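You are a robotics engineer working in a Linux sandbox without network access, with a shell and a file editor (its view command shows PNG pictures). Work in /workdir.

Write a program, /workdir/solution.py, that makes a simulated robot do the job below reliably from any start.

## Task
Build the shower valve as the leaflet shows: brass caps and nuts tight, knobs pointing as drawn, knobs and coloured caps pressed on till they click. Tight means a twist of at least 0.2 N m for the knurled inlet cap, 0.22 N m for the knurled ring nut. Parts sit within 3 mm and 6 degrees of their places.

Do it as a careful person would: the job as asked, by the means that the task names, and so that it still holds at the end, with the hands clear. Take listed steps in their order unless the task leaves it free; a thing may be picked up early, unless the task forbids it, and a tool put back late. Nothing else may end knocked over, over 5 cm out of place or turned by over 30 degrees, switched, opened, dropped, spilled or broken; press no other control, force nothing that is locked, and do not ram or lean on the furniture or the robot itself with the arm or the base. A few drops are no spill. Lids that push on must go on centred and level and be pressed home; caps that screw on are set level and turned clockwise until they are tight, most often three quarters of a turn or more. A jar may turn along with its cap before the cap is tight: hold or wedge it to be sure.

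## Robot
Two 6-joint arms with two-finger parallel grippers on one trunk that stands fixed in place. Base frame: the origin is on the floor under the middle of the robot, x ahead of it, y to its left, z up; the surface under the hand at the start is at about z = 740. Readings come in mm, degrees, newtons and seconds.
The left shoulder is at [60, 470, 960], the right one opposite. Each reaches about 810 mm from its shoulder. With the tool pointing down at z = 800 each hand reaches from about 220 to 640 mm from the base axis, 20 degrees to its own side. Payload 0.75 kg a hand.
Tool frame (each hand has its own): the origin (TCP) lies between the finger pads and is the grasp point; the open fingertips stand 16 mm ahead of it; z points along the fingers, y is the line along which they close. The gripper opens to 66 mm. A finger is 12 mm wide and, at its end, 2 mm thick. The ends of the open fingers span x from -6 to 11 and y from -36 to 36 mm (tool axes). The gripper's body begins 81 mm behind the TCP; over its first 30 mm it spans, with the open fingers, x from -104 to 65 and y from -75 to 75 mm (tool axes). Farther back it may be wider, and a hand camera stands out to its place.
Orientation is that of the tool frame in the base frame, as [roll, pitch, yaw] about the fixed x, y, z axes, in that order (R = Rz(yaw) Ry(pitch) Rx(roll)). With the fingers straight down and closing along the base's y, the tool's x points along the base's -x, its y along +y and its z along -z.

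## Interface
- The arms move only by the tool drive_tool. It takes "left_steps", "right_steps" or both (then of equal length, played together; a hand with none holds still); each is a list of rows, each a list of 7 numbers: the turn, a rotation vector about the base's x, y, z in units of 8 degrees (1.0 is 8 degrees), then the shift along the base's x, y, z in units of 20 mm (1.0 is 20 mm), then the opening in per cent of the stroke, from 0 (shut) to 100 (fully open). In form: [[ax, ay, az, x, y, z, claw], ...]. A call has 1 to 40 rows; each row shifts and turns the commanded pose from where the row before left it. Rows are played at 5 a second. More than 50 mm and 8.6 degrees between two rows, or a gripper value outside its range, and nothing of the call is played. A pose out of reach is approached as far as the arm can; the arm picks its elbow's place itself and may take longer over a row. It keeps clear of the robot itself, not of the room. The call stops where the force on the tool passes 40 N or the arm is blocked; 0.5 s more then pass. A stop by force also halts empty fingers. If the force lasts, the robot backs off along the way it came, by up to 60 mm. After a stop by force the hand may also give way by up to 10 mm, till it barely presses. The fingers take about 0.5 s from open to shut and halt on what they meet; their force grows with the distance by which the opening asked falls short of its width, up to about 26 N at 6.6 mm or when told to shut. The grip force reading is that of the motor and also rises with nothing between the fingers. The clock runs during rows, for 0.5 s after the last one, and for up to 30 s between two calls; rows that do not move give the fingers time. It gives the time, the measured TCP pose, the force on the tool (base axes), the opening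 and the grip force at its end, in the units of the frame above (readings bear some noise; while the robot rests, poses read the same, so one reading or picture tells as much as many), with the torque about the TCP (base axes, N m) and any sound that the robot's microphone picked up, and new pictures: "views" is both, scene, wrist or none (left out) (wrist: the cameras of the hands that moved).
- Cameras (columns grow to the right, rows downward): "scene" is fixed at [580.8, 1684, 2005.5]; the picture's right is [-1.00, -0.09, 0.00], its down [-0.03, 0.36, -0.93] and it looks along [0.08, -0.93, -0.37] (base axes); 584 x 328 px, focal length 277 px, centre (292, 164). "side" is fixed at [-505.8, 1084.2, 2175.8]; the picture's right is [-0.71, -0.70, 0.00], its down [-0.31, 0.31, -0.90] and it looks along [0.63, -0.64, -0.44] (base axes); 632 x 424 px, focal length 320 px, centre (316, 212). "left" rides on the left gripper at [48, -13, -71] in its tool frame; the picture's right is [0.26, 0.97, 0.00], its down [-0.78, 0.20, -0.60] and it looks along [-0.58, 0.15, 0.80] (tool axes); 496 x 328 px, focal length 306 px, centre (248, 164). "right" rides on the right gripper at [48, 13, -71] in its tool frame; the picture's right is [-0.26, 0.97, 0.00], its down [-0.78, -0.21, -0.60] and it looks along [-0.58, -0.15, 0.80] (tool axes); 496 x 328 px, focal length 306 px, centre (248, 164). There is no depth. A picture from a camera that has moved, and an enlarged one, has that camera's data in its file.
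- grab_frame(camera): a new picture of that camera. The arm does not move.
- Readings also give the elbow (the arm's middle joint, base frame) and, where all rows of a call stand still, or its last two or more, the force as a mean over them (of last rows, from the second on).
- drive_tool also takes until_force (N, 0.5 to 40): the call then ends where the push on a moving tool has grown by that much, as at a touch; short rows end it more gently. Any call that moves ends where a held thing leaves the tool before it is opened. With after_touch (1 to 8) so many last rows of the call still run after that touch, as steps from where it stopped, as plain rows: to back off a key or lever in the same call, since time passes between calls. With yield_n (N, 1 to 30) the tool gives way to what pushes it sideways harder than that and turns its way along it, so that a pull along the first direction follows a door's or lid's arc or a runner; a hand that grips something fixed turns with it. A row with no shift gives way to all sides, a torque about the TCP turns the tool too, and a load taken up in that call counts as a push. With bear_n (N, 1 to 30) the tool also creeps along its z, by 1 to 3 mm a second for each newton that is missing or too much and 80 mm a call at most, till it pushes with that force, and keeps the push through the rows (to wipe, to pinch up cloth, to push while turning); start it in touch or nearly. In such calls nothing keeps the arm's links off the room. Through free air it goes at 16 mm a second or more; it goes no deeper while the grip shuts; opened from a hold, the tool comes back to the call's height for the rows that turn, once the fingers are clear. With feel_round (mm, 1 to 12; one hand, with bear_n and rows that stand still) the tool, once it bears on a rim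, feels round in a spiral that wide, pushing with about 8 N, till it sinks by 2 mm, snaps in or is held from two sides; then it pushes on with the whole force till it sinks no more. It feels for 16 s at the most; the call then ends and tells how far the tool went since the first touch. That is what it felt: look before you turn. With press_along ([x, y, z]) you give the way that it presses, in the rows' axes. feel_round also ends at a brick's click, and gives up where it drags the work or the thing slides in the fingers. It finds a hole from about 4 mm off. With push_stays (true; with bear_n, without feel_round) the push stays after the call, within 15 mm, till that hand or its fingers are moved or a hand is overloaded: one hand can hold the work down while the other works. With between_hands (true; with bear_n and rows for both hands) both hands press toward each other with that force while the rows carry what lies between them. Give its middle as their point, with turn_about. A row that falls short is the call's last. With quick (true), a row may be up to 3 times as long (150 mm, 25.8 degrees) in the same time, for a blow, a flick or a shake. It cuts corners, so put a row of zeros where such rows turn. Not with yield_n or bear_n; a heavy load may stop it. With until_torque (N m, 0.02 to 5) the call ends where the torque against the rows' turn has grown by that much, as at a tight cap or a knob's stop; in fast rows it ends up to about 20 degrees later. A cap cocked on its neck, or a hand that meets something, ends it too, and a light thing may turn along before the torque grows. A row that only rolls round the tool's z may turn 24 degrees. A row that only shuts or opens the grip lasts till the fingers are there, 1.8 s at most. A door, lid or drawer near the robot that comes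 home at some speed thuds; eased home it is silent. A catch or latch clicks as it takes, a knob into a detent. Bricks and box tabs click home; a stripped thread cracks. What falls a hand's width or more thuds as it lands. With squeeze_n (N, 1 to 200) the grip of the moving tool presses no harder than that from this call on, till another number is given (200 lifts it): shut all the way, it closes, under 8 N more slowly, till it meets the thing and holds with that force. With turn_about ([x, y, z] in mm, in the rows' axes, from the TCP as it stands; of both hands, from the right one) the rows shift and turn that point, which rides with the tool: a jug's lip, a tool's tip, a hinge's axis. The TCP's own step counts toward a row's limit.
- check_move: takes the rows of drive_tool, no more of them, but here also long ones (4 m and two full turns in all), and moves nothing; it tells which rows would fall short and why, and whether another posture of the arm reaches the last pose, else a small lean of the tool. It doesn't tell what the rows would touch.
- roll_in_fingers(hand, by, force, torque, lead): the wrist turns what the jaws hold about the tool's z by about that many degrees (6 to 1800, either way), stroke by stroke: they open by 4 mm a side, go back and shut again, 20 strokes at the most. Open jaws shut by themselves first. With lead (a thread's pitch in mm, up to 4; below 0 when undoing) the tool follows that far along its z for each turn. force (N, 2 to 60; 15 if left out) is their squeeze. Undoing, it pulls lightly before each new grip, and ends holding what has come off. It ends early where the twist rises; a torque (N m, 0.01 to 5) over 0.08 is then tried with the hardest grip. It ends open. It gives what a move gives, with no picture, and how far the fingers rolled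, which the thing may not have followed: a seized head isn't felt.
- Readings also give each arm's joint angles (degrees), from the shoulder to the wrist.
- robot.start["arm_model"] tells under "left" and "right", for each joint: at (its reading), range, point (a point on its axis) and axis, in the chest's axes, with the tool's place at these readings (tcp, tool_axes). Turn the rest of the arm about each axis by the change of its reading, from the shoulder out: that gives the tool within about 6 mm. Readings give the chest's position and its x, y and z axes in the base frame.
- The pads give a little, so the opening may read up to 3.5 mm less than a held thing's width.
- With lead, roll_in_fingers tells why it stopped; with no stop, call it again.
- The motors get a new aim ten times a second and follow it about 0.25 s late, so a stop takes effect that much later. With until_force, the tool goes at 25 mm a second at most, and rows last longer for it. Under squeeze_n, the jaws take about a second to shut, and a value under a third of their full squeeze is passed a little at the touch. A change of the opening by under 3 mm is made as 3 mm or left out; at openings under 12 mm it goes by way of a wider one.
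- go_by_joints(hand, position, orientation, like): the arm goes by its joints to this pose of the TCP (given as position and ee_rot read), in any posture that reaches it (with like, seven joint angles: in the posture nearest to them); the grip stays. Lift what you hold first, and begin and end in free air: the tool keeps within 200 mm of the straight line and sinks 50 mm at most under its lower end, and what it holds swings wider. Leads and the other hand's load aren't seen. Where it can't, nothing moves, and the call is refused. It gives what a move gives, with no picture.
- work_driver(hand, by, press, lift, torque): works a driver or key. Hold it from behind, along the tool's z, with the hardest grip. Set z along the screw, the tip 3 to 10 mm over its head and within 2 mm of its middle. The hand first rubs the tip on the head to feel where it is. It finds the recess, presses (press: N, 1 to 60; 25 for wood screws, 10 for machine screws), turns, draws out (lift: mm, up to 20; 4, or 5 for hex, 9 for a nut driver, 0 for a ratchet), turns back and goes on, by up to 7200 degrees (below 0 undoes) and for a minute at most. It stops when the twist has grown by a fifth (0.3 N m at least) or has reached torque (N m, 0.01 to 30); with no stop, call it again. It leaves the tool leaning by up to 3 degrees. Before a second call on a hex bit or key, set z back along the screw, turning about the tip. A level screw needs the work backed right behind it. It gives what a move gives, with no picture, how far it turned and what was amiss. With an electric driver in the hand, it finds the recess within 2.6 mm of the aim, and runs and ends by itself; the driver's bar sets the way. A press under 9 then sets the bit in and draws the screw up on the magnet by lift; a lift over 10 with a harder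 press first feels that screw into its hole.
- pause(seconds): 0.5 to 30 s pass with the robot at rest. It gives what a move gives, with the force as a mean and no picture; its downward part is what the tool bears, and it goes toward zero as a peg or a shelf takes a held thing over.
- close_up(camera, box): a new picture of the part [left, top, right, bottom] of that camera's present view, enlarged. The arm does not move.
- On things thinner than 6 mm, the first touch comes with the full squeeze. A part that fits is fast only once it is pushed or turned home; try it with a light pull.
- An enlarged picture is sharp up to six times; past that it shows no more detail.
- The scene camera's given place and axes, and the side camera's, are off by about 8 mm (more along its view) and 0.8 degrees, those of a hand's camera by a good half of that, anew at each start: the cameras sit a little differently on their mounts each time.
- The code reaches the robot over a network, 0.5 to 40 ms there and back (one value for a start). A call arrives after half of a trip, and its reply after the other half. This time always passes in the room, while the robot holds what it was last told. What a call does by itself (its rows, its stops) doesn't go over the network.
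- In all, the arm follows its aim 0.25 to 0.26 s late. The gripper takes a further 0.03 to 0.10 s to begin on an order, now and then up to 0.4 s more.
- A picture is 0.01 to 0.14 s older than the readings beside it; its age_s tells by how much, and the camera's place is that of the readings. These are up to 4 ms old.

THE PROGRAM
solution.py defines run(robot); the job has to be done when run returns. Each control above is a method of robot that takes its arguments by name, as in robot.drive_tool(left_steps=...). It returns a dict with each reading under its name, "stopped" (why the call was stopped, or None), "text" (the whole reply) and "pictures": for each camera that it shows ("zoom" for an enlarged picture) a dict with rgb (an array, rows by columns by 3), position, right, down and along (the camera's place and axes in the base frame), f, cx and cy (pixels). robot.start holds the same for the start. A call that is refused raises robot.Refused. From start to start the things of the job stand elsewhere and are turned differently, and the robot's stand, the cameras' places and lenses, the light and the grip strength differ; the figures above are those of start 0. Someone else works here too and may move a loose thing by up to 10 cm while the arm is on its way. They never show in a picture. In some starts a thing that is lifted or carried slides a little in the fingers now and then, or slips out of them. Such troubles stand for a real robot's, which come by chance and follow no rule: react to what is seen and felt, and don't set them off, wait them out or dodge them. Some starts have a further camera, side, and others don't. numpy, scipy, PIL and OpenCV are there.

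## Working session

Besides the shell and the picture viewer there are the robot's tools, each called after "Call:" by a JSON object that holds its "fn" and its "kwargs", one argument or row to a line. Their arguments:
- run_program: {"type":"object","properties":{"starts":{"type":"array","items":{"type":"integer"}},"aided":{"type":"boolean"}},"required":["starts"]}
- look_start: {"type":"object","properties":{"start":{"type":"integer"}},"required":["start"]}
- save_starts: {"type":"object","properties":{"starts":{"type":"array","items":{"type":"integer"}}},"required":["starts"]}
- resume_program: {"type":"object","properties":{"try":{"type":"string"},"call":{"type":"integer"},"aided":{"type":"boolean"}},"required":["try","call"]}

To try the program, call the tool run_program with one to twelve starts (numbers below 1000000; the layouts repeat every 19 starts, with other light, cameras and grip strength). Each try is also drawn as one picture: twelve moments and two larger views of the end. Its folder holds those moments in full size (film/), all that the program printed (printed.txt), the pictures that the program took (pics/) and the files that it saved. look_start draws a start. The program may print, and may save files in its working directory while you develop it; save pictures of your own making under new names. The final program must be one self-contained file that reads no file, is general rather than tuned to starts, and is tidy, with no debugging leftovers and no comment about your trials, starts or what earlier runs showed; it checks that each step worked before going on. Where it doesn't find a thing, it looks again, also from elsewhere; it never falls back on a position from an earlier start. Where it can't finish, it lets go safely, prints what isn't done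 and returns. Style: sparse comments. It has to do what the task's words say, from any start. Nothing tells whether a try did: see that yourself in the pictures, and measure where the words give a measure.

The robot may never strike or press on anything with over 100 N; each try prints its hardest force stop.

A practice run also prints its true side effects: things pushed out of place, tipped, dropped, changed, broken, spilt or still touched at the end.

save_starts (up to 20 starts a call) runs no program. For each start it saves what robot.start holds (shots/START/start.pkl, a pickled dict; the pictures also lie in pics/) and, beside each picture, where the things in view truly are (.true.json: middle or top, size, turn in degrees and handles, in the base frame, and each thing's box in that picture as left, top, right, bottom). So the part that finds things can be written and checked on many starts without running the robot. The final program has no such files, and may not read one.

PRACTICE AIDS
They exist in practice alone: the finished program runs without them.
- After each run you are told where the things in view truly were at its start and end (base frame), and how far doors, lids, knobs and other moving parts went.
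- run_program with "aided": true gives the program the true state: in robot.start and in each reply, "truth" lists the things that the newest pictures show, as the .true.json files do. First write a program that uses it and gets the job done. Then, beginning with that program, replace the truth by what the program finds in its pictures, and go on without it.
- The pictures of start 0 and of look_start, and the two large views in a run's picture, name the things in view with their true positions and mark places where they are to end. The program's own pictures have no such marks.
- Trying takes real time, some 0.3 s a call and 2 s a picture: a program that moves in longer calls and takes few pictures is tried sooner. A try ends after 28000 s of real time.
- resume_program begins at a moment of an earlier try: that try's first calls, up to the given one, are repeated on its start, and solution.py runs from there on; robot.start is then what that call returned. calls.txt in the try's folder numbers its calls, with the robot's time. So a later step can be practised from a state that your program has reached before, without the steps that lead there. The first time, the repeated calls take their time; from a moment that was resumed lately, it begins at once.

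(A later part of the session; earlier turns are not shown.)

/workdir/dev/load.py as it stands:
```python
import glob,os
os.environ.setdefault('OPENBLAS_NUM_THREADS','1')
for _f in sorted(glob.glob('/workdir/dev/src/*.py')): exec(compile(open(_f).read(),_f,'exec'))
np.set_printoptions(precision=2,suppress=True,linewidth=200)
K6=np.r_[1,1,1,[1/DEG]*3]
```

```bash
cd /workdir/dev; cat src/g_bench.py src/h_plan.py
```

```text
# --------------------------------------------------------------- the bench

MIDDLE = (260, 640, -240, 240)


class Bench:
    """What is known of the bench: the body, the boards and the loose parts."""

    def __init__(self, robot):
        self.robot = robot
        self.arms = [Arm(robot, "left"), Arm(robot, "right")]
        self.calibration = Calibration(self.arms)
        self.body, self.boards, self.parts = None, [], []
        self.busy, self.fitted = None, []

    def use(self, arm):
        """Clears the other arm out of the way."""
        other = self.arms[arm is self.arms[0]]
        if self.busy is not arm and (self.busy is other or abs(other.tool()[1, 3]) < 380):
            other.park()
        self.busy = arm
        return arm

    def watch(self, arm):
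        """Has the idle arm's camera look at the body from the side while this arm works on it."""
        other, centre = self.arms[arm is self.arms[0]], apply(self.body.T, 60 * Z)
        for turn in (0, 15, -15, 30, -30, 45, -45):
            a = other.outward(centre) + other.side * turn * DEG
            way = np.array([np.cos(a), np.sin(a), 0])
            R = rot(a * Z) @ rot(-25 * DEG * Y) @ DOWN
            T = pose(centre - (300 + INLET * abs(way @ self.body.T[:3, 0])) * way + 150 * Z - R @ other.mount[:3, 3], R)
            if other.margin(T) > 3 * DEG:
                break
        if norm(gap(T, other.tool())[:3]) > 40:
            other.claw = 100.0
            other.travel(T, self.overhead() + 15)
        self.busy = arm
        return other

    def things(self, without=None, boards=True):
        """The shapes and poses of all that stands on the table."""
        things = [self.body] + self.boards * boards + self.parts
        return [(thing.shape, thing.T) for thing in things if thing not in (None, without)]

    def front(self):
        """Where the boards begin: the table ends a little before, the leaflet stands behind them."""
        return np.mean([board.T[0, 3] for board in self.boards]) - 135

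    def move(self, arm, T, load=None, without=None):
        """Travels to a pose, just high enough for the hand and its load to pass over all things."""
        points = np.vstack([finger_points(arm.width), finger_points(arm.claw * STROKE / 100), HOUSING])
        if load is not None:
            points = np.vstack([points, apply(load[1], load[0].points[::5])])
        self.use(arm)
        for floor in np.arange(BOARD + 45, 1000, 12):
            if clearance(points, arm.route(T, floor)[6:36], self.things(without)).min() > (28 if load else 20):
                break
        arm.travel(T, floor)

    def follow_body(self, arm, doubt):
        """Finds the body again near where it should be."""
        for turn, pitch in ((0, 0), (50, 10), (-50, 10)):
            view = self.look(arm, apply(self.body.T, 40 * Z), 260, turn, pitch)
            cover = variances((doubt, doubt, 1), (0.2, 0.2, doubt / 2))
            T, met = locate(self.body.shape, [view], self.body.T, cover, reach=max(doubt, 2.5))
            T, met = locate(self.body.shape, [view], T, variances((2, 2, 1), (0.2, 0.2, 1)))
            note("follow", gap(T, self.body.T) * K6, met)
            if met > 0.3:
                return self.place_body(T)
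            doubt *= 2
        self.place_body(self.find_body(arm, self.body.shape)[0])

    def place_body(self, T):
        self.body.T = raised(flat(T), TABLE - T[2, 3])

    def overhead(self):
        """A height for the TCP that is clear of all things."""
        return max(TABLE + self.body.shape.high[2] + 45, 872) if self.parts else 890

    def look(self, arm, point, distance, turn=0, pitch=0, roll=0, span=None):
        point = np.array(point, float)
        T = arm.viewpoint(point, distance, arm.side * turn, pitch, roll, self.overhead())
        arm.claw = 100.0
        self.use(arm).travel(T, self.overhead())
        return arm.picture(point if span else None, span)

    def find_body(self, arm, shape):
        """Searches the middle of the bench for the body, then makes sure which end is which."""
        for x, y, pitch in ((430, 40, -10), (400, -120, -10), (450, 190, -10), (330, 0, -25)):
            view = self.look(arm, (x, arm.side * y, TABLE), 400, 0, pitch)
            poses, scores = sweep(shape, [view], MIDDLE, 10, np.arange(0, 360, 8) * DEG, TABLE, 8)
            rough = poses[scores.argmax()]
            view = self.look(arm, apply(rough, 30 * Z), 270, 0, 5)
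            cover, blurs = variances((15, 15, 8), (2.5, 2.5, 5)), np.geomspace(10, 1, 15)
            fits = [hunt(shape, [view], rough @ spun(a), cover, blurs, n=300)[0] for a in (0, np.pi)]
            fits += [T @ spun(np.pi) for T in fits]
            fits = [align(shape, [view], T, (2, 1.5, 1), T, cover) for T in fits]
            T, _, met = max(fits, key=lambda f: merit([Sight(shape, view, f[0], 1500)], f[0][None], 1.5)[0])
            if met > 0.3:
                return T, view
        raise Trouble("the valve body was not found")

    def calibrate(self, arm):
        """Views of the body and of the arm's own board show how the arm really stands."""
        views, whole = [], self.look(arm, (420, arm.side * 320, TABLE), 430, 20, -15)
        arm.cast = whole.cast()
        if self.body is None:
            T, view = self.find_body(arm, BODY_SHAPE)
            self.body = self.calibration.add(Mark(BODY_SHAPE, T))
            views.append(view)
        for turn, pitch, roll, distance in ((-40, -15, 10, 230), (-80, 0, 0, 250), (10, -15, -10, 220),
                                            (50, 10, 10, 250), (90, 0, 0, 240)):
            views.append(self.look(arm, apply(self.body.T, 30 * Z), distance, turn, pitch, roll))
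        fingers = self.calibration.measure_fingers([whole] + views)
        if not fingers or self.calibration.learn(views, self.body, (5, 2, 0.5)) < 3:
            raise Trouble(f"the {arm.hand} arm could not be calibrated")
        box = (300, 580, *sorted((arm.side * 130, arm.side * 520)))
        poses, scores = sweep(MAT_SHAPE, [whole], box, 7, np.arange(-12, 13, 2) * DEG, TABLE, 7, 200)
        board = self.calibration.add(Mark(MAT_SHAPE, poses[scores.argmax()], (8, 8, 2 * DEG)))
        self.boards.append(board)
        survey = self.survey(arm)
        self.calibration.learn([whole] + survey, board, (2, 0.7, 0.5))
        self.calibration.learn(views, self.body, (0.5,))
        self.parts += self.detect(survey, self.region(arm), [kind for kind, _ in self.share(arm)])

    def survey(self, arm):
        centre = self.boards[self.arms.index(arm)].T[:3, 3]
        return [self.look(arm, centre + (dx, arm.side * dy, 10), 290, turn, pitch) for dx, dy, turn, pitch in (
            (0, 0, 35, -15), (-130, 0, 50, -25), (-130, -140, 30, -10), (0, -150, 0, -20), (130, -140, -25, 0),
            (140, 0, 15, -10), (130, 140, -15, 0), (0, 150, -40, -10), (-130, 140, -30, -20))]

    def floor(self, place):
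        """The height of what a part would rest on at a place."""
        P = np.r_[place[:2], TABLE]
        return BOARD if any((abs(apply(inv(board.T), P)[:2]) < (135, 125)).all() for board in self.boards) else TABLE

    def detect(self, views, box, kinds):
        """Finds parts of these kinds in a box, apart from those that are known."""
        places, maps = material_maps(views, box, self.body)
        table = open_table(places, maps, self.boards, self.body)
        body, guesses = [(self.body.shape, self.body.T)], []
        for kind in dict.fromkeys(kinds):
            starts = list(outlines(kind, views, box, places, table)) if kind in (PLATE, SLEEVE) else []
            if kind is not PLATE:
                spots = blobs(DARK if kind is SLEEVE else kind.material, kind.width / 2, places, maps, table)
                starts += [pose((*spot, BOARD)) for spot in spots[:4 if kind is SLEEVE else None]]
            for T in starts:
                seen = best_views(views, T[:3, 3] + 15 * Z, min(kind.shape.radius, 70), 4)
                if seen:
                    T = recognise(kind, seen, T, self.floor(T[:3, 3]), RESTING, body, 2)
                    score, share = evidence(kind, seen, T, body)
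                    part = Part(kind, T)
                    part.score, part.share = score, share
                    if share > 0.15 and all(overlap(part, other) < 5 for other in self.parts + [self.body]):
                        guesses.append((score, part))
        self.guesses = guesses
        return choose(guesses, kinds)

    def region(self, arm):
        """The box round an arm's board in which its parts may lie."""
        x, y = self.boards[self.arms.index(arm)].T[:2, 3]
        return (x - 190, x + 200, *sorted((y - arm.side * 250, y + arm.side * 220)))

    def share(self, arm):
        return INNER_STEPS if arm is self.arms[0] else TRIM_STEPS

    def missing(self, arm):
        """The kinds of an arm's parts that are neither fitted nor known to lie somewhere."""
        kinds = [step[0] for step in self.share(arm) if step not in self.fitted]
        for part in self.parts:
            if part.kind in kinds:
                kinds.remove(part.kind)
        return kinds

    def search_near(self, arm, place, reach=170):
        x, y = np.clip(place[:2], (self.front() + 20, -580), (self.front() + 260, 580))
        views = [self.look(arm, (x + dx, y + arm.side * dy, BOARD), 320, turn, pitch) for dx, dy, turn, pitch in (
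            (0, 0, 0, -15), (-70, -70, 45, -15), (70, -70, -30, 0), (70, 70, 30, 0), (-70, 70, -45, -15))]
        self.parts += self.detect(views, (x - reach, x + reach, y - reach, y + reach), self.missing(arm))

    def search_board(self, arm):
        x0, x1, y0, y1 = self.region(arm)
        self.parts = [part for part in self.parts if part.kind not in dict(self.share(arm))
                      or not (x0 < part.T[0, 3] < x1 and y0 < part.T[1, 3] < y1)]
        self.parts += self.detect(self.survey(arm), (x0, x1, y0, y1), self.missing(arm))

    def inspect(self, arm, part):
        """Measures a part closely from several sides; tells whether it is there."""
        radius = part.shape.radius
        views = [self.look(arm, part.middle(), max(175, 2.6 * radius), turn, 3, span=2 * radius + 30)
                 for turn in ((-100, 10, 120) if part.kind in (THERMOSTAT, FLOW) else (-35, 45))]
        T, share = examine(part.kind, views, part.T, lowest(part.shape, part.T), self.things(part, False))
        note("inspect", part.kind.name, apply(T, part.shape.middle), angle(T[:3, 2], Z) / DEG, share, truth_near(part.kind, T))
        for view in views:
            show(view, [(part.shape, T)])
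        if share > 0.45:
            part.T = T
        return share > 0.45

    def find(self, arm, kind):
        """A loose part of a kind, freshly measured; where it has gone, the search widens."""
        for tries in range(7):
            part = min((p for p in self.parts if p.kind is kind), key=Part.awkwardness, default=None)
            if part is not None:
                if self.inspect(arm, part):
                    return part
                self.parts.remove(part)
            note("SEARCH", kind.name, tries)
            if part is not None and tries < 2:
                self.search_near(arm, part.middle())
            elif tries in (0, 1, 2, 5):
                self.search_board(arm)
            elif tries < 5:
                self.search_near(arm, self.body.T[:3, 3] - (tries - 3) * arm.side * 170 * Y, 210)
        raise Trouble(f"the {kind.name} was not found")

# ---------------------------------------------------------------- planning

PAD = 3.0
PLUMB_REACH, LEAN_REACH = 572, 640
SPINS = np.arange(0, 360, 15) * DEG
FOOTPRINT = np.vstack([stroke(a, b, 12)[:, :3] for a, b in frame(125, 45, 4)] + [(28, 54, 12), (48, 54, 12)])


def opening(kind):
    return min(kind.width + 14, STROKE)


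def holds(kind, leans):
    """Tool poses in a part's frame that lean by these degrees, and what speaks against each."""
    found = []
    for lean in leans:
        R = rot(lean * DEG * Y) @ DOWN
        if lean == 0:
            found.append((pose((kind.tips + TIP) * Z - R @ (0 if kind.torque else PAD, 0, 0), R), 0))
            continue
        for depth, cost in ((6, 0), (3.5, 0.7), (2, 2)):
            grip = min(kind.tips + (6 if abs(lean) > 30 else depth), kind.height - 3)
            found.append((pose(grip * Z - R @ (PAD, 0, TIP - depth), R), cost))
    return found


def strain(distances, most=PLUMB_REACH):
    """What speaks against working this far from the shoulder."""
    return (np.maximum(distances - 470, 0) / 55) ** 2 + np.maximum(distances - most, 0)


class Planner:
    """Chooses grasps and places on a bench."""

    def __init__(self, bench):
        self.bench = bench

    def costs(self, arm, poses, width, things, rise=30):
        """What speaks against each tool pose; infinite where it is out of reach or touches."""
        poses = np.array(poses)
        slant = np.arccos(np.clip(-poses[:, 2, 2], -1, 1))
        behind = poses[:, 0, 3] - 150 * poses[:, 0, 2] > self.bench.front() + 330
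        costs = np.where((slant < 58 * DEG) & ~behind, (slant / (30 * DEG)) ** 2, np.inf)
        for points, least, ample in ((HOUSING, 3, 12), (finger_points(width), 0.8, 5)):
            i = np.flatnonzero(costs < np.inf)
            room = clearance(points, poses[i], things)
            costs[i] += np.where(room < least, np.inf, 2 * (np.maximum(ample - room, 0) / (ample - least)) ** 2)
        for i in np.flatnonzero(costs < np.inf):
            T = poses[i]
            margin = min(arm.margin(U) for U in (T, raised(T, rise), T @ pose(-25 * Z))) / DEG
            q = arm.joints(T)
            costs[i] += np.inf if margin < 2.5 else max(0, 12 - margin) ** 2 / 40 + 0.2 * (q[3] ** 2 + q[5] ** 2)
        return costs

    def picks(self, arm, part, leans):
        """The possible grasps of a part, best first: cost, hold and spin about the part's axis."""
        kind = part.kind
        spins = (0, np.pi) if kind is PLATE else SPINS
        if part.tilt() > 10 * DEG and kind is not PLATE:
            spins = spins + heading(part.T[2, :3])
        options = [(G, cost, a) for G, cost in holds(kind, leans) for a in spins]
        local = np.array([spun(a) @ G for G, _, a in options])
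        costs = self.costs(arm, part.T @ local, opening(kind), self.bench.things(part))
        costs += [cost for _, cost, _ in options]
        for width in (opening(kind), kind.width + 3):
            i = np.flatnonzero(costs < np.inf)
            own = clearance(finger_points(width), raised(local[i], 2 * TABLE), [(kind.shape, pose(2 * TABLE * Z))])
            costs[i[own < 0.7]] = np.inf
        if kind in (TEMPERATURE, LEVER):
            costs += [3 * np.cos(a) ** 2 if abs(np.cos(a)) < 0.8 else np.inf for _, _, a in options]
        return sorted(((cost, G, a) for cost, (G, _, a) in zip(costs, options) if cost < np.inf), key=lambda p: p[0])

    def direct(self, arm, part, home):
        """The best grasp that takes a part straight to its place: cost, grasp and the part's goal."""
        kind, best, things = part.kind, (np.inf, None, None), self.bench.things(part)
        known = {}
        for cost, G, a in self.picks(arm, part, range(-25, 26, 5)):
            if cost > best[0]:
                break
            spins = [a] if kind.keyed else SPINS
            key = id(G), spins[0]
            if key not in known:
                poses = [raised(home, kind.start - kind.seat) @ spun(b) @ G for b in spins]
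                known[key] = self.costs(arm, poses, min(kind.width + 8, STROKE), things, 70)
            k = known[key].argmin()
            cost += known[key][k] + (angle(G[:3, 2], -Z) / (15 * DEG)) ** 2
            best = min(best, (cost, spun(a) @ G, home @ spun(spins[k] - a)), key=lambda b: b[0])
        return best

    def spots(self, arm, part):
        """A few free places on the arm's board, with what speaks against each."""
        board = self.bench.boards[self.bench.arms.index(arm)]
        places = grid((-108, 108, -98, 98), 14)
        places = apply(board.T, np.c_[places, np.full(len(places), 8)])
        others = np.vstack([apply(T, shape.points[::9]) for shape, T in self.bench.things(part, False)])
        room = norm(places[:, None, :2] - others[:, :2], axis=2).min(1) - part.shape.radius
        costs = np.where(room > 10, 60 / (np.maximum(room, 0) + 5), np.inf) + strain(arm.distance(places))
        costs += norm(places - part.middle(), axis=1) / 250 + strain(800 - arm.distance(places))
        chosen = []
        for i in np.argsort(costs):
            if costs[i] < np.inf and len(chosen) < 7 and all(norm(places[i] - p) > 45 for p, _ in chosen):
                chosen.append((places[i], costs[i]))
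        return chosen

    def set_down(self, arm, part, G, lying, spots):
        """The best way to put a part down from a hold: cost and the tool's pose."""
        kind, things = part.kind, self.bench.things(part)
        spin = spun(heading(G[:, 1]) - np.pi / 2)
        lean = np.arctan2(-(inv(spin) @ G)[0, 2], -G[2, 2])
        stable = min(15 * DEG, 0.45 * np.arctan2(kind.plain.points[kind.plain.points[:, 2] < 1, 0].max(initial=9),
                                                 kind.height / 2))
        tilts = [-np.copysign(np.pi / 2, lean)] if lying else {-np.clip(lean, -t, t) for t in (0, stable / 2, stable)}
        options = []
        for tilt in tilts:
            for place, cost in spots:
                for yaw in SPINS[::2] + arm.outward(place):
                    R = rot(yaw * Z) @ rot(tilt * Y)
                    T = pose(place - R @ kind.shape.middle, R)
                    T = raised(T, BOARD - lowest(kind.plain if kind is not PLATE else kind.shape, T))
                    options.append((cost + (0 if lying else 2 * (tilt / stable) ** 2), T))
        if not options:
            return np.inf, None
        placed = np.array([T for _, T in options])
        G = inv(spin) @ G
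        costs = self.costs(arm, placed @ G, opening(kind), things) + [cost for cost, _ in options]
        if lying:
            up = -np.sign(tilts[0])
            nexts = [holds(kind, [up * 50])[1][0], holds(kind, [up * 40])[1][0] @ pose((2 * PAD, 0, 0)) @ spun(np.pi)]
            nexts += [holds(kind, [up * 40])[1][0], holds(kind, [up * 50])[1][0] @ pose((2 * PAD, 0, 0)) @ spun(np.pi)]
            costs += np.minimum(np.min([self.costs(arm, placed @ N, opening(kind), things) for N in nexts], axis=0), 30)
        return costs.min(), placed[costs.argmin()] @ G

    def restand(self, arm, part):
        """A grasp and a place to set the part down: upright if that can be done, else lying."""
        spots = self.spots(arm, part)
        picks = self.picks(arm, part, range(-140, 141, 5) if part.tilt() > 10 * DEG else range(-45, 46, 5))
        for lying in (False, True):
            known, best = {}, (np.inf, None, None)
            for cost, G, a in picks:
                lean = angle(G[:3, 2], -Z) / DEG
                if cost + 2 < best[0] and len(known) < 14 and (40 < lean < 140 if lying else lean < 70):
                    if id(G) not in known:
                        known[id(G)] = self.set_down(arm, part, G, lying, spots)
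                    best = min(best, (cost + known[id(G)][0], spun(a) @ G, known[id(G)][1]), key=lambda b: b[0])
            if best[0] < np.inf:
                note("restand", lying, best[0], angle(best[1][:3, 2], -Z) / DEG, best[2][:3, 3])
                return best[1:]
        raise Trouble(f"no way was found to grasp the {part.kind.name}")

    def put_back(self, arm, part, G):
        """Where to set down a part that is held already."""
        for lying in (False, True):
            cost, T = self.set_down(arm, part, G, lying, self.spots(arm, part))
            if cost < np.inf:
                return T @ inv(G)
        raise Trouble(f"no place was found for the {part.kind.name}")

    def effort(self, poses, step, turning):
        """For body poses, what speaks against putting a step's part on, or against turning it."""
        arms, P = self.bench.arms, poses[:, :3, 3] + step[1] * poses[:, :3, 0]
        if turning:
            return strain(np.min([arm.distance(P) for arm in arms], axis=0))
        return strain(arms[step in TRIM_STEPS].distance(P), LEAN_REACH)

    def outlook(self, poses, step, turning):
        """The effort of the work at hand, and with less weight that of the work to come."""
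        costs = self.effort(poses, step, turning)
        for later in STEPS[STEPS.index(step):]:
            weight = 0.3 if (later in TRIM_STEPS) == (step in TRIM_STEPS) else 0.05
            for turning in (False, True)[:2 if later[0].torque else 1]:
                costs += weight * np.minimum(self.effort(poses, later, turning), 16)
        return costs

    def shift(self, step, turning):
        """The best way to slide the body into reach: arm, grasp and the body's new pose; or None."""
        bench, here = self.bench, self.bench.body.T
        d = np.array([(x, y, 0, 0, 0, a * DEG) for x, y in grid((-240, 72, -240, 240), 12) for a in range(-96, 97, 6)])
        poses = nudged(here, d, here[:3, 3])
        costs = self.outlook(poses, step, turning) + norm(d[:, :2], axis=1) / 100 + (d[:, 5] / (45 * DEG)) ** 2
        ahead = poses[:, 0, 3] - bench.front()
        ends, sides = np.abs(poses[:, 0, 0]), np.abs(poses[:, 0, 1])
        fine = (ahead > 125 * ends + 45 * sides - 55) & (ahead > INLET * ends - 15) & (ahead > 25)
        order = np.argsort(costs)
        order = order[(fine & (costs < self.outlook(here[None], step, turning) - 2))[order]]
        things = bench.things(bench.body)
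        lifted = [(shape, raised(T, 30)) for shape, T in things]
        start = clearance(FOOTPRINT + 30 * Z, here[None], lifted)[0]
        for t in (1, 0.5, 0.83, 0.67, 0.33, 0.17):
            if len(order):
                room = clearance(FOOTPRINT + 30 * Z, nudged(here, t * d[order], here[:3, 3]), lifted)
                order = order[room > min(start - 2 + 20 * t, 12)]
        grips = []
        for arm in bench.arms:
            options = [(pose((x, 0, 21) - R @ (PAD, 0, TIP - 5), R), (x / 20) ** 2)
                       for x in (0, -12, 12, -25, -40, 60, -60) for a in (0, np.pi) for lean in range(-40, 41, 5)
                       for R in [rot(a * Z) @ rot(lean * DEG * Y) @ DOWN]]
            found = self.costs(arm, [here @ G for G, _ in options], STROKE, bench.things()) + [c for _, c in options]
            grips += [(cost, arm, G) for cost, (G, _) in zip(found, options) if cost < np.inf]
        best = (np.inf, None)
        for cost, arm, G in sorted(grips, key=lambda g: g[0])[:24]:
            wrists = poses[order] @ G @ (0, 0, -HAND, 1)
            for i in order[arm.distance(wrists) < PLUMB_REACH + 10][:200]:
                if cost + costs[i] >= best[0]:
                    break
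                way = nudged(here, np.outer((1, 0.67, 0.33, 0), d[i]), here[:3, 3]) @ G
                if np.ptp([arm.joints(T)[5] for T in way]) < 2.5 and min(map(arm.margin, way)) > 3 * DEG:
                    if self.costs(arm, way, STROKE, things).max() < np.inf:
                        best = (cost + costs[i], (arm, G, poses[i]))
        return best[1]
```

```bash
cd /workdir/dev; cat src/i_job.py exp.py hooks.py
```

```text
# ----------------------------------------------------------------- the job

PITCH = 1.5


def between_pads(held, kind):
    """Shut pads centre a part and lay its axis in their plane."""
    axis = held[:3, 2]
    point = apply(held, (kind.tips + 3) * Z)
    R = swing(axis, axis * (1, 0, 1)) @ held[:3, :3]
    if kind is PLATE:
        R = swing(R[:, 1], np.sign(R[1, 1]) * Y) @ R
    return pose(point * (1, 0, 1) - R[:, 2] * (kind.tips + 3), R)


class Job:
    def __init__(self, robot):
        self.bench = Bench(robot)
        self.planner = Planner(self.bench)
        self.carried, self.held = None, None

    def slide_body(self, step, turning=False):
        """Slides the body over the table till the arm that works next reaches it with ease."""
        bench, body = self.bench, self.bench.body
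        for _ in range(4):
            effort = self.planner.outlook(body.T[None], step, turning)[0]
            plan = self.planner.shift(step, turning) if effort > 7 else None
            note("effort", effort, plan and (plan[0].hand, plan[1][:3, 3], angle(plan[1][:3, 2], -Z) / DEG, gap(plan[2], body.T) * K6))
            if plan is None:
                break
            arm, grasp, goal = plan
            arm.claw = 100.0
            bench.move(arm, raised(body.T @ grasp, 30))
            arm.line(raised(body.T @ grasp, 22))
            arm.settle(raised(body.T @ grasp, 22), 1.5, 2)
            arm.line(body.T @ grasp, 6)
            if abs(arm.grip(0) - 51) < 5:
                held = inv(arm.tool()) @ body.T
                arm.line(goal @ inv(held), 9, touching=True)
                note("slid", arm.force, arm.torque, arm.width, gap(arm.tool() @ held, goal) * K6)
                arm.relax()
                bench.place_body(arm.tool() @ held)
            note("block", arm.width)
            arm.grip(STROKE)
            arm.line(raised(arm.tool(), 45), 10)
            bench.follow_body(arm, 6)

    def pick(self, arm, part, grasp):
        bench, kind = self.bench, part.kind
        depth = TIP - apply(inv(grasp), part.shape.points)[:, 2].min()
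        before = part.T @ grasp @ pose(-(depth + 12) * Z)
        arm.claw = 100 * opening(kind) / STROKE
        bench.move(arm, before)
        view, others = arm.picture(part.middle(), 2 * part.shape.radius + 25), bench.things(part, False)
        cover = variances((1.5, 1.5, 0.5), (1, 1, 2 if kind.keyed else 0.01))
        T, met = locate(part.shape, [view], part.T, cover, others)
        share = evidence(kind, [view], T, others)[1]
        note("pre", kind.name, gap(T, part.T) * K6, met, share)
        show(view, [(part.shape, T)])
        if share < 0.3:
            raise Trouble(f"the {kind.name} is no longer where it was")
        part.T = T
        arm.line(T @ grasp @ pose(-5 * Z), 8)
        arm.settle(T @ grasp @ pose(-5 * Z), 1.2, 2)
        arm.line(T @ grasp, 4)
        arm.settle(T @ grasp, 0.8, 3)
        if abs(gap(T @ grasp, arm.tool())[2]) > 1.6:
            arm.line(T @ grasp, 4)
        width = arm.grip(0)
        held = inv(arm.tool()) @ T
        note("grip", width, gap(held, inv(grasp)) * K6, arm.force)
        if not -5 < width - kind.width < 2.5:
            arm.grip(opening(kind))
            arm.line(before)
            raise Trouble(f"the grip on the {kind.name} failed")
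        self.carried, self.held = part, between_pads(held, kind)
        bench.parts.remove(part)
        arm.line(raised(arm.tool(), 20), 8)

    def carry(self, arm, T):
        """Takes the held part to a pose and sees whether it has slid on the way."""
        part = self.carried
        self.bench.move(arm, T @ inv(self.held), (part.shape, self.held))
        middle = apply(arm.tool() @ self.held, part.shape.middle) - 10 * Z
        held = self.regard(arm, [arm.picture(middle, 2 * part.shape.radius + 50)], 30)
        if norm(gap(held, self.held)[:3]) > 3.5:
            self.held = held

    def regard(self, arm, views, room):
        """The held part's pose in the tool frame; it may have slid down between the pads by some mm."""
        kind, tool = self.carried.kind, arm.tool()
        hand, T = [(hand_shape(arm.width), tool)], tool @ self.held
        down = unit(tool[2, 1] * tool[:3, 1] - Z)
        options = [pose(d * down) @ T for d in np.arange(0, room, 2.0)]
        slid = max(options, key=lambda U: merit([Sight(kind.shape, v, U, 200, hand) for v in views], U[None], 1.3)[0])
        axes = np.kron(np.eye(2), tool[:3, :3])
        cover = axes @ variances((1.5, 0.5, 2), (0.7, 4, 1.5 if kind.keyed else 0.01)) @ axes.T
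        T, met = locate(kind.shape, views, T, cover, hand)
        if norm(gap(slid, T)[:3]) > 3:
            U, better = locate(kind.shape, views, slid, cover, hand)
            note("slid?", gap(U, T)[:3], met, better)
            T = U if better > 1.15 * met else T
        note("held", gap(inv(tool) @ T, self.held) * K6, met, arm.width)
        for view in views:
            show(view, [(kind.shape, T)], hand)
        return inv(tool) @ T

    def let_go(self, arm):
        part, top = self.carried, apply(self.held, self.carried.shape.points)[:, 2].min()
        arm.relax()
        part.T = arm.tool() @ self.held
        self.carried = None
        arm.grip(min(part.kind.width + 9, STROKE))
        arm.line(arm.tool() @ pose(-(TIP - top + 10) * Z), 8)

    def set_down(self, arm, goal):
        part = self.carried
        goal = raised(goal, BOARD - lowest(part.shape, goal))
        self.carry(arm, raised(goal, 28))
        arm.line(raised(goal, 4) @ inv(self.held), 6)
        for depth in (0.5, 2, 4):
            arm.line(raised(goal, -depth) @ inv(self.held), 3, touching=True)
            note("set down", arm.force, gap(arm.tool() @ self.held, goal) * K6)
            if arm.force[2] > 4:
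                break
        self.let_go(arm)
        part.astray = True
        self.bench.parts.append(part)

    def restand(self, arm, part):
        """Sets a part down where and how it can be grasped better."""
        grasp, T = self.planner.restand(arm, part)
        self.pick(arm, part, grasp)
        self.set_down(arm, T @ inv(grasp))

    def views(self, arm, point, span, others):
        """Enlarged views from the hand and from the side, both tied to the body as the hand sees it."""
        bench, body = self.bench, self.bench.body
        views = [a.picture(point, span) for a in (arm, bench.watch(arm))]
        others = others + [(hand_shape(arm.width), arm.tool())]
        seen, met = locate(body.shape, views[:1], body.T, variances((1.5, 1.5, 0.4), (0.15, 0.15, 0.5)), others)
        side, met2 = locate(body.shape, views[1:], seen, variances(1.5, 0.2), others)
        note("body", gap(seen, body.T) * K6, met, gap(side, seen)[:3], met2)
        if max(met, met2) < 0.17:
            raise Trouble("the body is no longer where it was")
        views[1].fix = seen @ inv(side)
        bench.place_body(seen)
        return views, seen

    def sight(self, arm, place):
        """Measures the held part and the body; gives the body's pose as the hand sees it."""
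        kind, T = self.carried.kind, arm.tool() @ self.held
        mouth = apply(self.bench.body.T, place[:3, 3] + (kind.entry - kind.seat) * Z)
        span = 2 * kind.shape.radius + 45 + max(T[2, 3] - mouth[2] - 10, 0)
        views, seen = self.views(arm, (apply(T, kind.shape.middle) + mouth) / 2, span, [(kind.shape, T)])
        self.held = self.regard(arm, views, max(T[2, 3] - mouth[2] + 2, 4))
        return seen

    def wiggle(self, arm, T, down, side):
        """Bears down with a sideways force that goes round, so that a part slides off a chamfer."""
        turns = np.arange(12) * np.pi / 3
        forces = [side * np.array([np.cos(a), np.sin(a), 0]) - down * Z for a in turns] + [-down * Z]
        arm.drive([arm.joints(T)] * len(forces), touching=True, sliding=False, loads=[arm.bend(f) for f in forces])

    def insert(self, arm, home):
        """Lowers the held part from just over its mouth as far as it goes; tells whether it went in."""
        kind, log = self.carried.kind, []

        def tool(z, spin=0):
            return raised(home, z - kind.seat) @ spun(spin * DEG) @ inv(self.held)

        def foot():
            F = inv(home) @ arm.tool() @ self.held
            text = f"{(F[:3, 3] + kind.seat * Z).round(1)}F{arm.force[2]:.0f}/{norm(arm.force[:2]):.0f}"
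            log.append(text) if text not in log else None
            return F[2, 3] + kind.seat

        for z in (4.5, 1.5):
            arm.line(tool(kind.entry + z))
            foot()
        arm.line(tool(kind.entry - 3.5), 4, touching=True)
        if foot() > kind.entry - 2.8 and arm.force[2] < 4:
            arm.line(tool(kind.entry - 5), 4, touching=True)
        if foot() > kind.entry - 2.8:
            log.append("W")
            self.wiggle(arm, tool(kind.entry - 4), 10, 1.3)
        for force in (2, 2, 4, 7, 10, 13, 13, 13) if kind in (CHECK, THERMOSTAT, FLOW) else (2, 2, 2, 4, 6):
            z = foot()
            if z < kind.start + 0.7 or force > 2 and (z > kind.entry - 3 or z < kind.start + 1.7):
                break
            log.append(f"p{force}")
            arm.push(tool(max(kind.start - 1.5, z - 10)), force)
        for spin in (6, -6, 13, -13) if kind in (THERMOSTAT, FLOW) else ():
            if kind.start + 2 < foot() < kind.start + 5:
                log.append(f"spin{spin}")
                arm.push(tool(kind.start - 1.5, spin), 12)
        if kind.start + 2.5 < foot() < kind.entry - 3:
            log.append("W2")
            self.wiggle(arm, tool(max(foot() - 4, kind.start)), 12, 2.5)
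            for _ in range(3):
                if foot() > kind.start + 1.7:
                    arm.push(tool(max(kind.start - 1.5, foot() - 10)), 8)
        z = foot()
        note("insert", *log, arm.heard)
        return z < min(kind.start + 2.5, kind.entry - 2.5)

    def put_on(self, arm, place):
        """Brings the held part to its place on the body, puts it in and lets go of it."""
        bench, part, kind = self.bench, self.carried, self.carried.kind
        points = bench.body.shape.points
        under = norm(points[:, :2] - place[:2, 3], axis=1) < norm(kind.shape.points[:, :2], axis=1).max() + 3
        hover = max(points[under, 2].max(), kind.entry) + 8
        seen = bench.body.T

        def over(z):
            return seen @ raised(place, z - kind.seat)

        bench.watch(arm)
        self.carry(arm, over(hover + 20))
        for attempt in range(8):
            height = hover if attempt % 4 == 0 else kind.entry + 8
            arm.line(over(height) @ inv(self.held), 6 if attempt else 10, touching=attempt > 0)
            if attempt % 2 == 0:
                seen = self.sight(arm, place)
            if abs(arm.width - kind.width) > 6 or apply(self.held, kind.shape.points)[:, 2].min() > TIP - 2:
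                raise Trouble(f"the {kind.name} has slid too far in the fingers")
            if height > kind.entry + 12:
                arm.line(over(hover - 3) @ inv(self.held))
                arm.line(over(kind.entry + 8) @ inv(self.held), 8)
            if self.insert(arm, seen @ place):
                self.let_go(arm)
                return part.T
        raise Trouble(f"the {kind.name} did not go in")

    def measure(self, arm, kind, T):
        """Where a part sits on the body, in the body's frame; None if it is not seen there."""
        body = self.bench.body
        views, seen = self.views(arm, apply(T, kind.shape.middle), 2 * kind.shape.radius + 45, [(kind.shape, T)])
        others = [(body.shape, seen), (hand_shape(arm.width), arm.tool())]
        cover = variances((0.7, 0.7, 3), (1.5, 1.5, 3 if kind.keyed else 0.01))
        U, met = locate(kind.shape, views, T, cover, others, 4)
        for view in views:
            show(view, [others[0], (kind.shape, U)], others[1:])
        F = inv(seen) @ U
        note("MEASURE", kind.name, F[:3, 3], angle(F[:3, 2], Z) / DEG, heading(F[:, 0]) / DEG, met,
             np.array([Sight(kind.shape, v, U, 400, others).score(U[None], 0.5) for v in views]).ravel(), truth_near(kind, U))
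        return F if met > 0.12 else None

    def press(self, arm, kind, F):
        """Presses a part home with the fingertips; tells whether it clicked or got the full force."""
        body, (face, width) = self.bench.body, kind.press

        def tool(z):
            return arm.touching(apply(body.T, (F[0, 3], 0, z + face)))

        log = []
        arm.travel(tool(F[2, 3] + kind.height - face + 9))
        arm.grip(width)
        arm.line(tool(F[2, 3] + 9), 6)
        for z in (5, 2):
            arm.line(tool(F[2, 3] + z))
        for force in (2, 8, 14, 18, 22, 26, 30):
            z = apply(arm.tool(), TIPS)[2] - TABLE - face
            arm.heard = ""
            arm.push(tool(max(kind.seat - 4, z - 6)), force)
            log.append(f"{force}:{apply(arm.tool(), TIPS)[2] - TABLE - face:.1f}F{arm.force[2]:.0f}{arm.heard}")
            home = bool(arm.reply["stopped"]) or arm.force[2] > 29
            if home:
                break
        note("press", *log)
        arm.relax()
        arm.line(raised(arm.tool(), 35), 8)
        arm.grip(opening(kind))
        return home

    def screw(self, arm, kind, F):
        """Turns a cap or nut down stroke by stroke, and then tight in small steps; tells whether it is."""
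        def tool(turned):
            z = max(F[2, 3] - PITCH * turned / (2 * np.pi), kind.seat)
            return arm.plumb(apply(self.bench.body.T, (F[0, 3], 0, z + kind.tips + TIP)), -155 * DEG)

        turned, log = 0, []
        arm.claw = 100 * (kind.width + 9) / STROKE
        self.bench.move(arm, raised(tool(0), kind.height - kind.tips + 8))
        arm.line(raised(tool(0), 3), 6)
        for stroke in range(9):
            if stroke:
                arm.twist(-155 * DEG - arm.q[5], pace=20 * DEG, quick=True)
            arm.line(tool(turned), 4)
            arm.settle(tool(turned), 0.8, 3)
            if abs(arm.grip(0) - kind.width) > 4:
                raise Trouble(f"the {kind.name} is not between the fingers")
            turned += arm.twist(275 * DEG, 4, until_torque=0.12)
            log.append(f"{turned / DEG:.0f}T{arm.torque:.2f}F{norm(arm.force[:2]):.0f}w{arm.width}")
            tight = False
            for _ in range(9 if arm.reply["stopped"] else 0):
                turned += arm.twist(4 * DEG)
                log.append(f"{arm.torque:.2f}")
                tight = arm.torque > kind.torque + 0.09
                if tight:
                    break
            arm.relax()
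            arm.grip(kind.width + 9)
            if tight:
                break
        note("screw", *log, arm.heard)
        arm.line(raised(arm.tool(), kind.height - kind.tips + 10), 8)
        return tight

    def fetch(self, arm, step):
        """Takes a step's part, after setting it down better if need be; gives its place on the body."""
        bench, (kind, at) = self.bench, step
        for tries in range(6):
            part = bench.find(arm, kind)
            cost, grasp, goal = self.planner.direct(arm, part, bench.body.T @ pose((at, 0, kind.seat)))
            note("plan", kind.name, part.tilt() / DEG, cost, grasp is not None and angle(grasp[:3, 2], -Z) / DEG)
            if cost < 12 or tries and cost < np.inf:
                self.pick(arm, part, grasp)
                return inv(bench.body.T) @ goal
            self.restand(arm, part)
        raise Trouble(f"the {kind.name} could not be stood up")

    def build(self, step, again):
        """Does a step; after a mishap it first looks whether the part is on the body already."""
        bench, (kind, at) = self.bench, step
        arm, F = bench.arms[step in TRIM_STEPS], None
        if again:
            T = bench.body.T @ pose((at, 0, kind.start))
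            bench.look(arm, apply(T, kind.shape.middle), 150)
            F = self.measure(arm, kind, T)
            if F is not None and not sits(step, F, kind.start + 3):
                bench.parts.append(Part(kind, bench.body.T @ F, True))
                F = None
        if F is None:
            self.slide_body(step)
            T = self.put_on(arm, self.fetch(arm, step))
            F = self.measure(arm, kind, T)
        if F is None or not sits(step, F, kind.start + 3):
            raise Trouble(f"the {kind.name} does not sit right")
        if kind.torque:
            self.slide_body(step, True)
            arm = min(bench.arms, key=lambda a: a.distance(apply(bench.body.T, F[:3, 3])) - 25 * (a is arm))
        for _ in range(3 if kind.torque or kind.press else 0):
            done = self.screw(arm, kind, F) if kind.torque else self.press(arm, kind, F)
            F = self.measure(arm, kind, bench.body.T @ pose((at, 0, kind.seat), F[:3, :3]))
            if F is None or done and sits(step, F, kind.seat + 1.5):
                break
        if F is None or not sits(step, F, kind.seat + 1.8):
            raise Trouble(f"the {kind.name} is not home")
        bench.fitted.append(step)
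        bench.body.shape = body_shape(bench.fitted)

    def recover(self):
        """After a mishap: empties the hand, lifts it clear and finds the body again."""
        bench, arm, part = self.bench, self.bench.busy, self.carried
        arm.relax()
        if part is not None and arm.width < 3:
            T = arm.tool() @ self.held
            bench.parts.append(Part(part.kind, raised(T, bench.floor(T[:3, 3]) - lowest(part.shape, T)), True))
            self.carried = part = None
        if part is None:
            arm.grip(min(arm.width + 9, STROKE))
        if arm.tool()[2, 3] < bench.overhead() + 20:
            arm.line(raised(arm.tool(), bench.overhead() + 20 - arm.tool()[2, 3]), 8)
        if part is not None:
            self.set_down(arm, self.planner.put_back(arm, part, inv(self.held)))
        bench.follow_body(arm, 4)

    def complete(self, step):
        for attempt in range(7):
            try:
                if attempt:
                    self.recover()
                return self.build(step, attempt > 0)
            except (Trouble, self.bench.robot.Refused) as trouble:
                note("TROUBLE", trouble)
                last = trouble
        raise last


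def sits(step, F, height):
    """Whether a part at F in the body's frame is on its place, no higher than this."""
    kind, at = step
    straight = angle(F[:3, 2], Z) < 5 * DEG and not (kind.keyed and abs(heading(F[:, 0])) > 5 * DEG)
    return straight and norm(F[:2, 3] - (at, 0)) < 2.5 and F[2, 3] < height
exec(open('/workdir/dev/load.py').read());exec(open('/workdir/dev/hooks.py').read())
import traceback
def play(robot,path=None,last=16):
    robot=RB[0]=Spy(robot);job=load_state(path,robot) if path else Job(robot);b=job.bench
    try:
        if not path:
            for arm in b.arms:b.calibrate(arm)
            note('parts',len(b.parts),[(p.kind.name,round(p.tilt()/DEG)) for p in b.parts if p.tilt()>10*DEG]);save_state('cal',job)
        for step in STEPS[len(b.fitted):last]:
            job.complete(step);note('DONE',STEPS.index(step),step[0].name);save_state(f's{STEPS.index(step)}',job)
        for arm in b.arms:arm.park()
    except Exception as e:
        note('FAILED',traceback.format_exc()[-900:])
    finally:
        print(len(b.fitted),'steps',round(robot.t),'s');dump(robot,b)
# dev-only logging
import pickle,time
KEYS=('stopped','text','t','truth','pictures');MOVES=[];D=[];TR={};TAG=['']
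class Spy:
    def __init__(s,robot):
        s._r=robot;s.start=robot.start;s.Refused=robot.Refused;s.calls=0;s.t=0;s.note(robot.start)
    def note(s,r):
        s.t=r.get('t',s.t)
        for t in r.get('truth') or []:TR[(t['name'],tuple(t['centre']))]=t
    def __getattr__(s,n):
        f=getattr(s._r,n)
        def g(**k):
            r=f(**k);s.calls+=1;s.note(r);s.last=r
            for key in r:
                if key=='heard':note('HEARD',r[key])
            if r.get('stopped'):note('STOP',n,r['stopped'][:110])
            if n not in('grab_frame','close_up'):MOVES.append((s.calls,{a:b for a,b in r.items() if a.startswith(('left_','right_')) and 'elbow' not in a and a.split('_')[0]+'_steps' in k}))
            return r
        return g
_pic=Arm.picture
def _picture(self,point=None,span=None):
    q=self.q;v=_pic(self,point,span);dq=norm(gap(self.tool(),self.tool(q))[:3]);v.index=len(D)
    D.append(dict(h=self.hand,q=v.q,w=v.width,pic=dict(rgb=cv2.imencode('.png',v.rgb)[1],f=v.f,cx=v.centre[0],cy=v.centre[1]),tag=TAG[0],T=v.pose(),t=self.robot.t));return v
Arm.picture=_picture
def dump(robot,bench,**k):
    c=bench.calibration
    pickle.dump(dict(start=robot.start,D=D,moves=MOVES,truth=list(TR.values()),cal=(c.x*c.doubt)[:42],body=bench.body and bench.body.T,boards=[b.T for b in bench.boards],**k),open('log.pkl','wb'))
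LOG=open('log.txt','w');RB=[None];NS=[0]
def note(*a):
    print(f'[{RB[0].calls} t{RB[0].t:.0f}]' if RB[0] else '',*[round(x,2) if isinstance(x,float) else x for x in a],file=LOG,flush=True)
def show(v,items,more=[]):
    img=v.rgb.copy()
    for k,(shape,T) in enumerate(items):
        E=Sight(shape,v,T,1,[o for j,o in enumerate(items) if j!=k]+more).all_edges
        for p in v.project(apply(T,E[:,:3]))-.5:
            if abs(p).max()<3000:cv2.circle(img,tuple(int(x) for x in np.round(p*8)),6,((0,255,255),(255,0,255))[k%2],-1,cv2.LINE_AA,3)
    cv2.imwrite(f'show_{v.index:03d}.jpg',img[...,::-1]);note('show',v.index)
import types
def save_state(name,job):
    rb=job.bench.robot
    class P(pickle.Pickler):
        def persistent_id(s,o):
            if o is rb:return 'robot'
            if isinstance(o,(Kind,Shape)):
                for n,g in globals().items():
                    if g is o:return n
                    if isinstance(g,Kind) and g.shape is o:return n+'.shape'
            if isinstance(o,type) and o.__name__ in globals() and globals()[o.__name__] is o:return o.__name__
    P(open(f'state_{name}.pkl','wb')).dump((job,rb.start,rb.calls,TR));note('STATE',name,'call',rb.calls)
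def load_state(path,rb):
    class U(pickle.Unpickler):
        def persistent_load(s,n):return rb if n=='robot' else eval(n)
    job,start,calls,tr=U(open(path,'rb')).load();TR.update(tr)
    for a in job.bench.arms:a.read(rb.start);a.__dict__.setdefault('load',np.zeros(6))
    rb.start=start;rb.calls=calls
    return job
KINDS=dict(check=CHECK,inlet=INLET_CAP,thermostat=THERMOSTAT,flow=FLOW,nut=NUT,stop=STOP,sleeve=SLEEVE,plate=PLATE,temperature=TEMPERATURE,lever=LEVER)
def kind_of(t):
    if 'size' not in t:return None
    if 'index' in t['name']:return RED_CAP if t['size'][0]>23 else BLUE_CAP
    return next((K for k,K in KINDS.items() if k in t['name']),None)
def brief(r,*names):
    return [(t['name'],t['centre'],t.get('yaw'),t.get('tilt'),t.get('foot_top_z')) for t in r.get('truth') or [] if any(n in t['name'] for n in names)]
def truth_near(kind,U):
    return [(*map(int,t['centre']),t['yaw'],t['tilt'],t['foot_top_z'][0]) for t in RB[0].last.get('truth') or [] if kind_of(t) is kind and norm(np.subtract(t['centre'],U[:3,3])[:2])<25]
```

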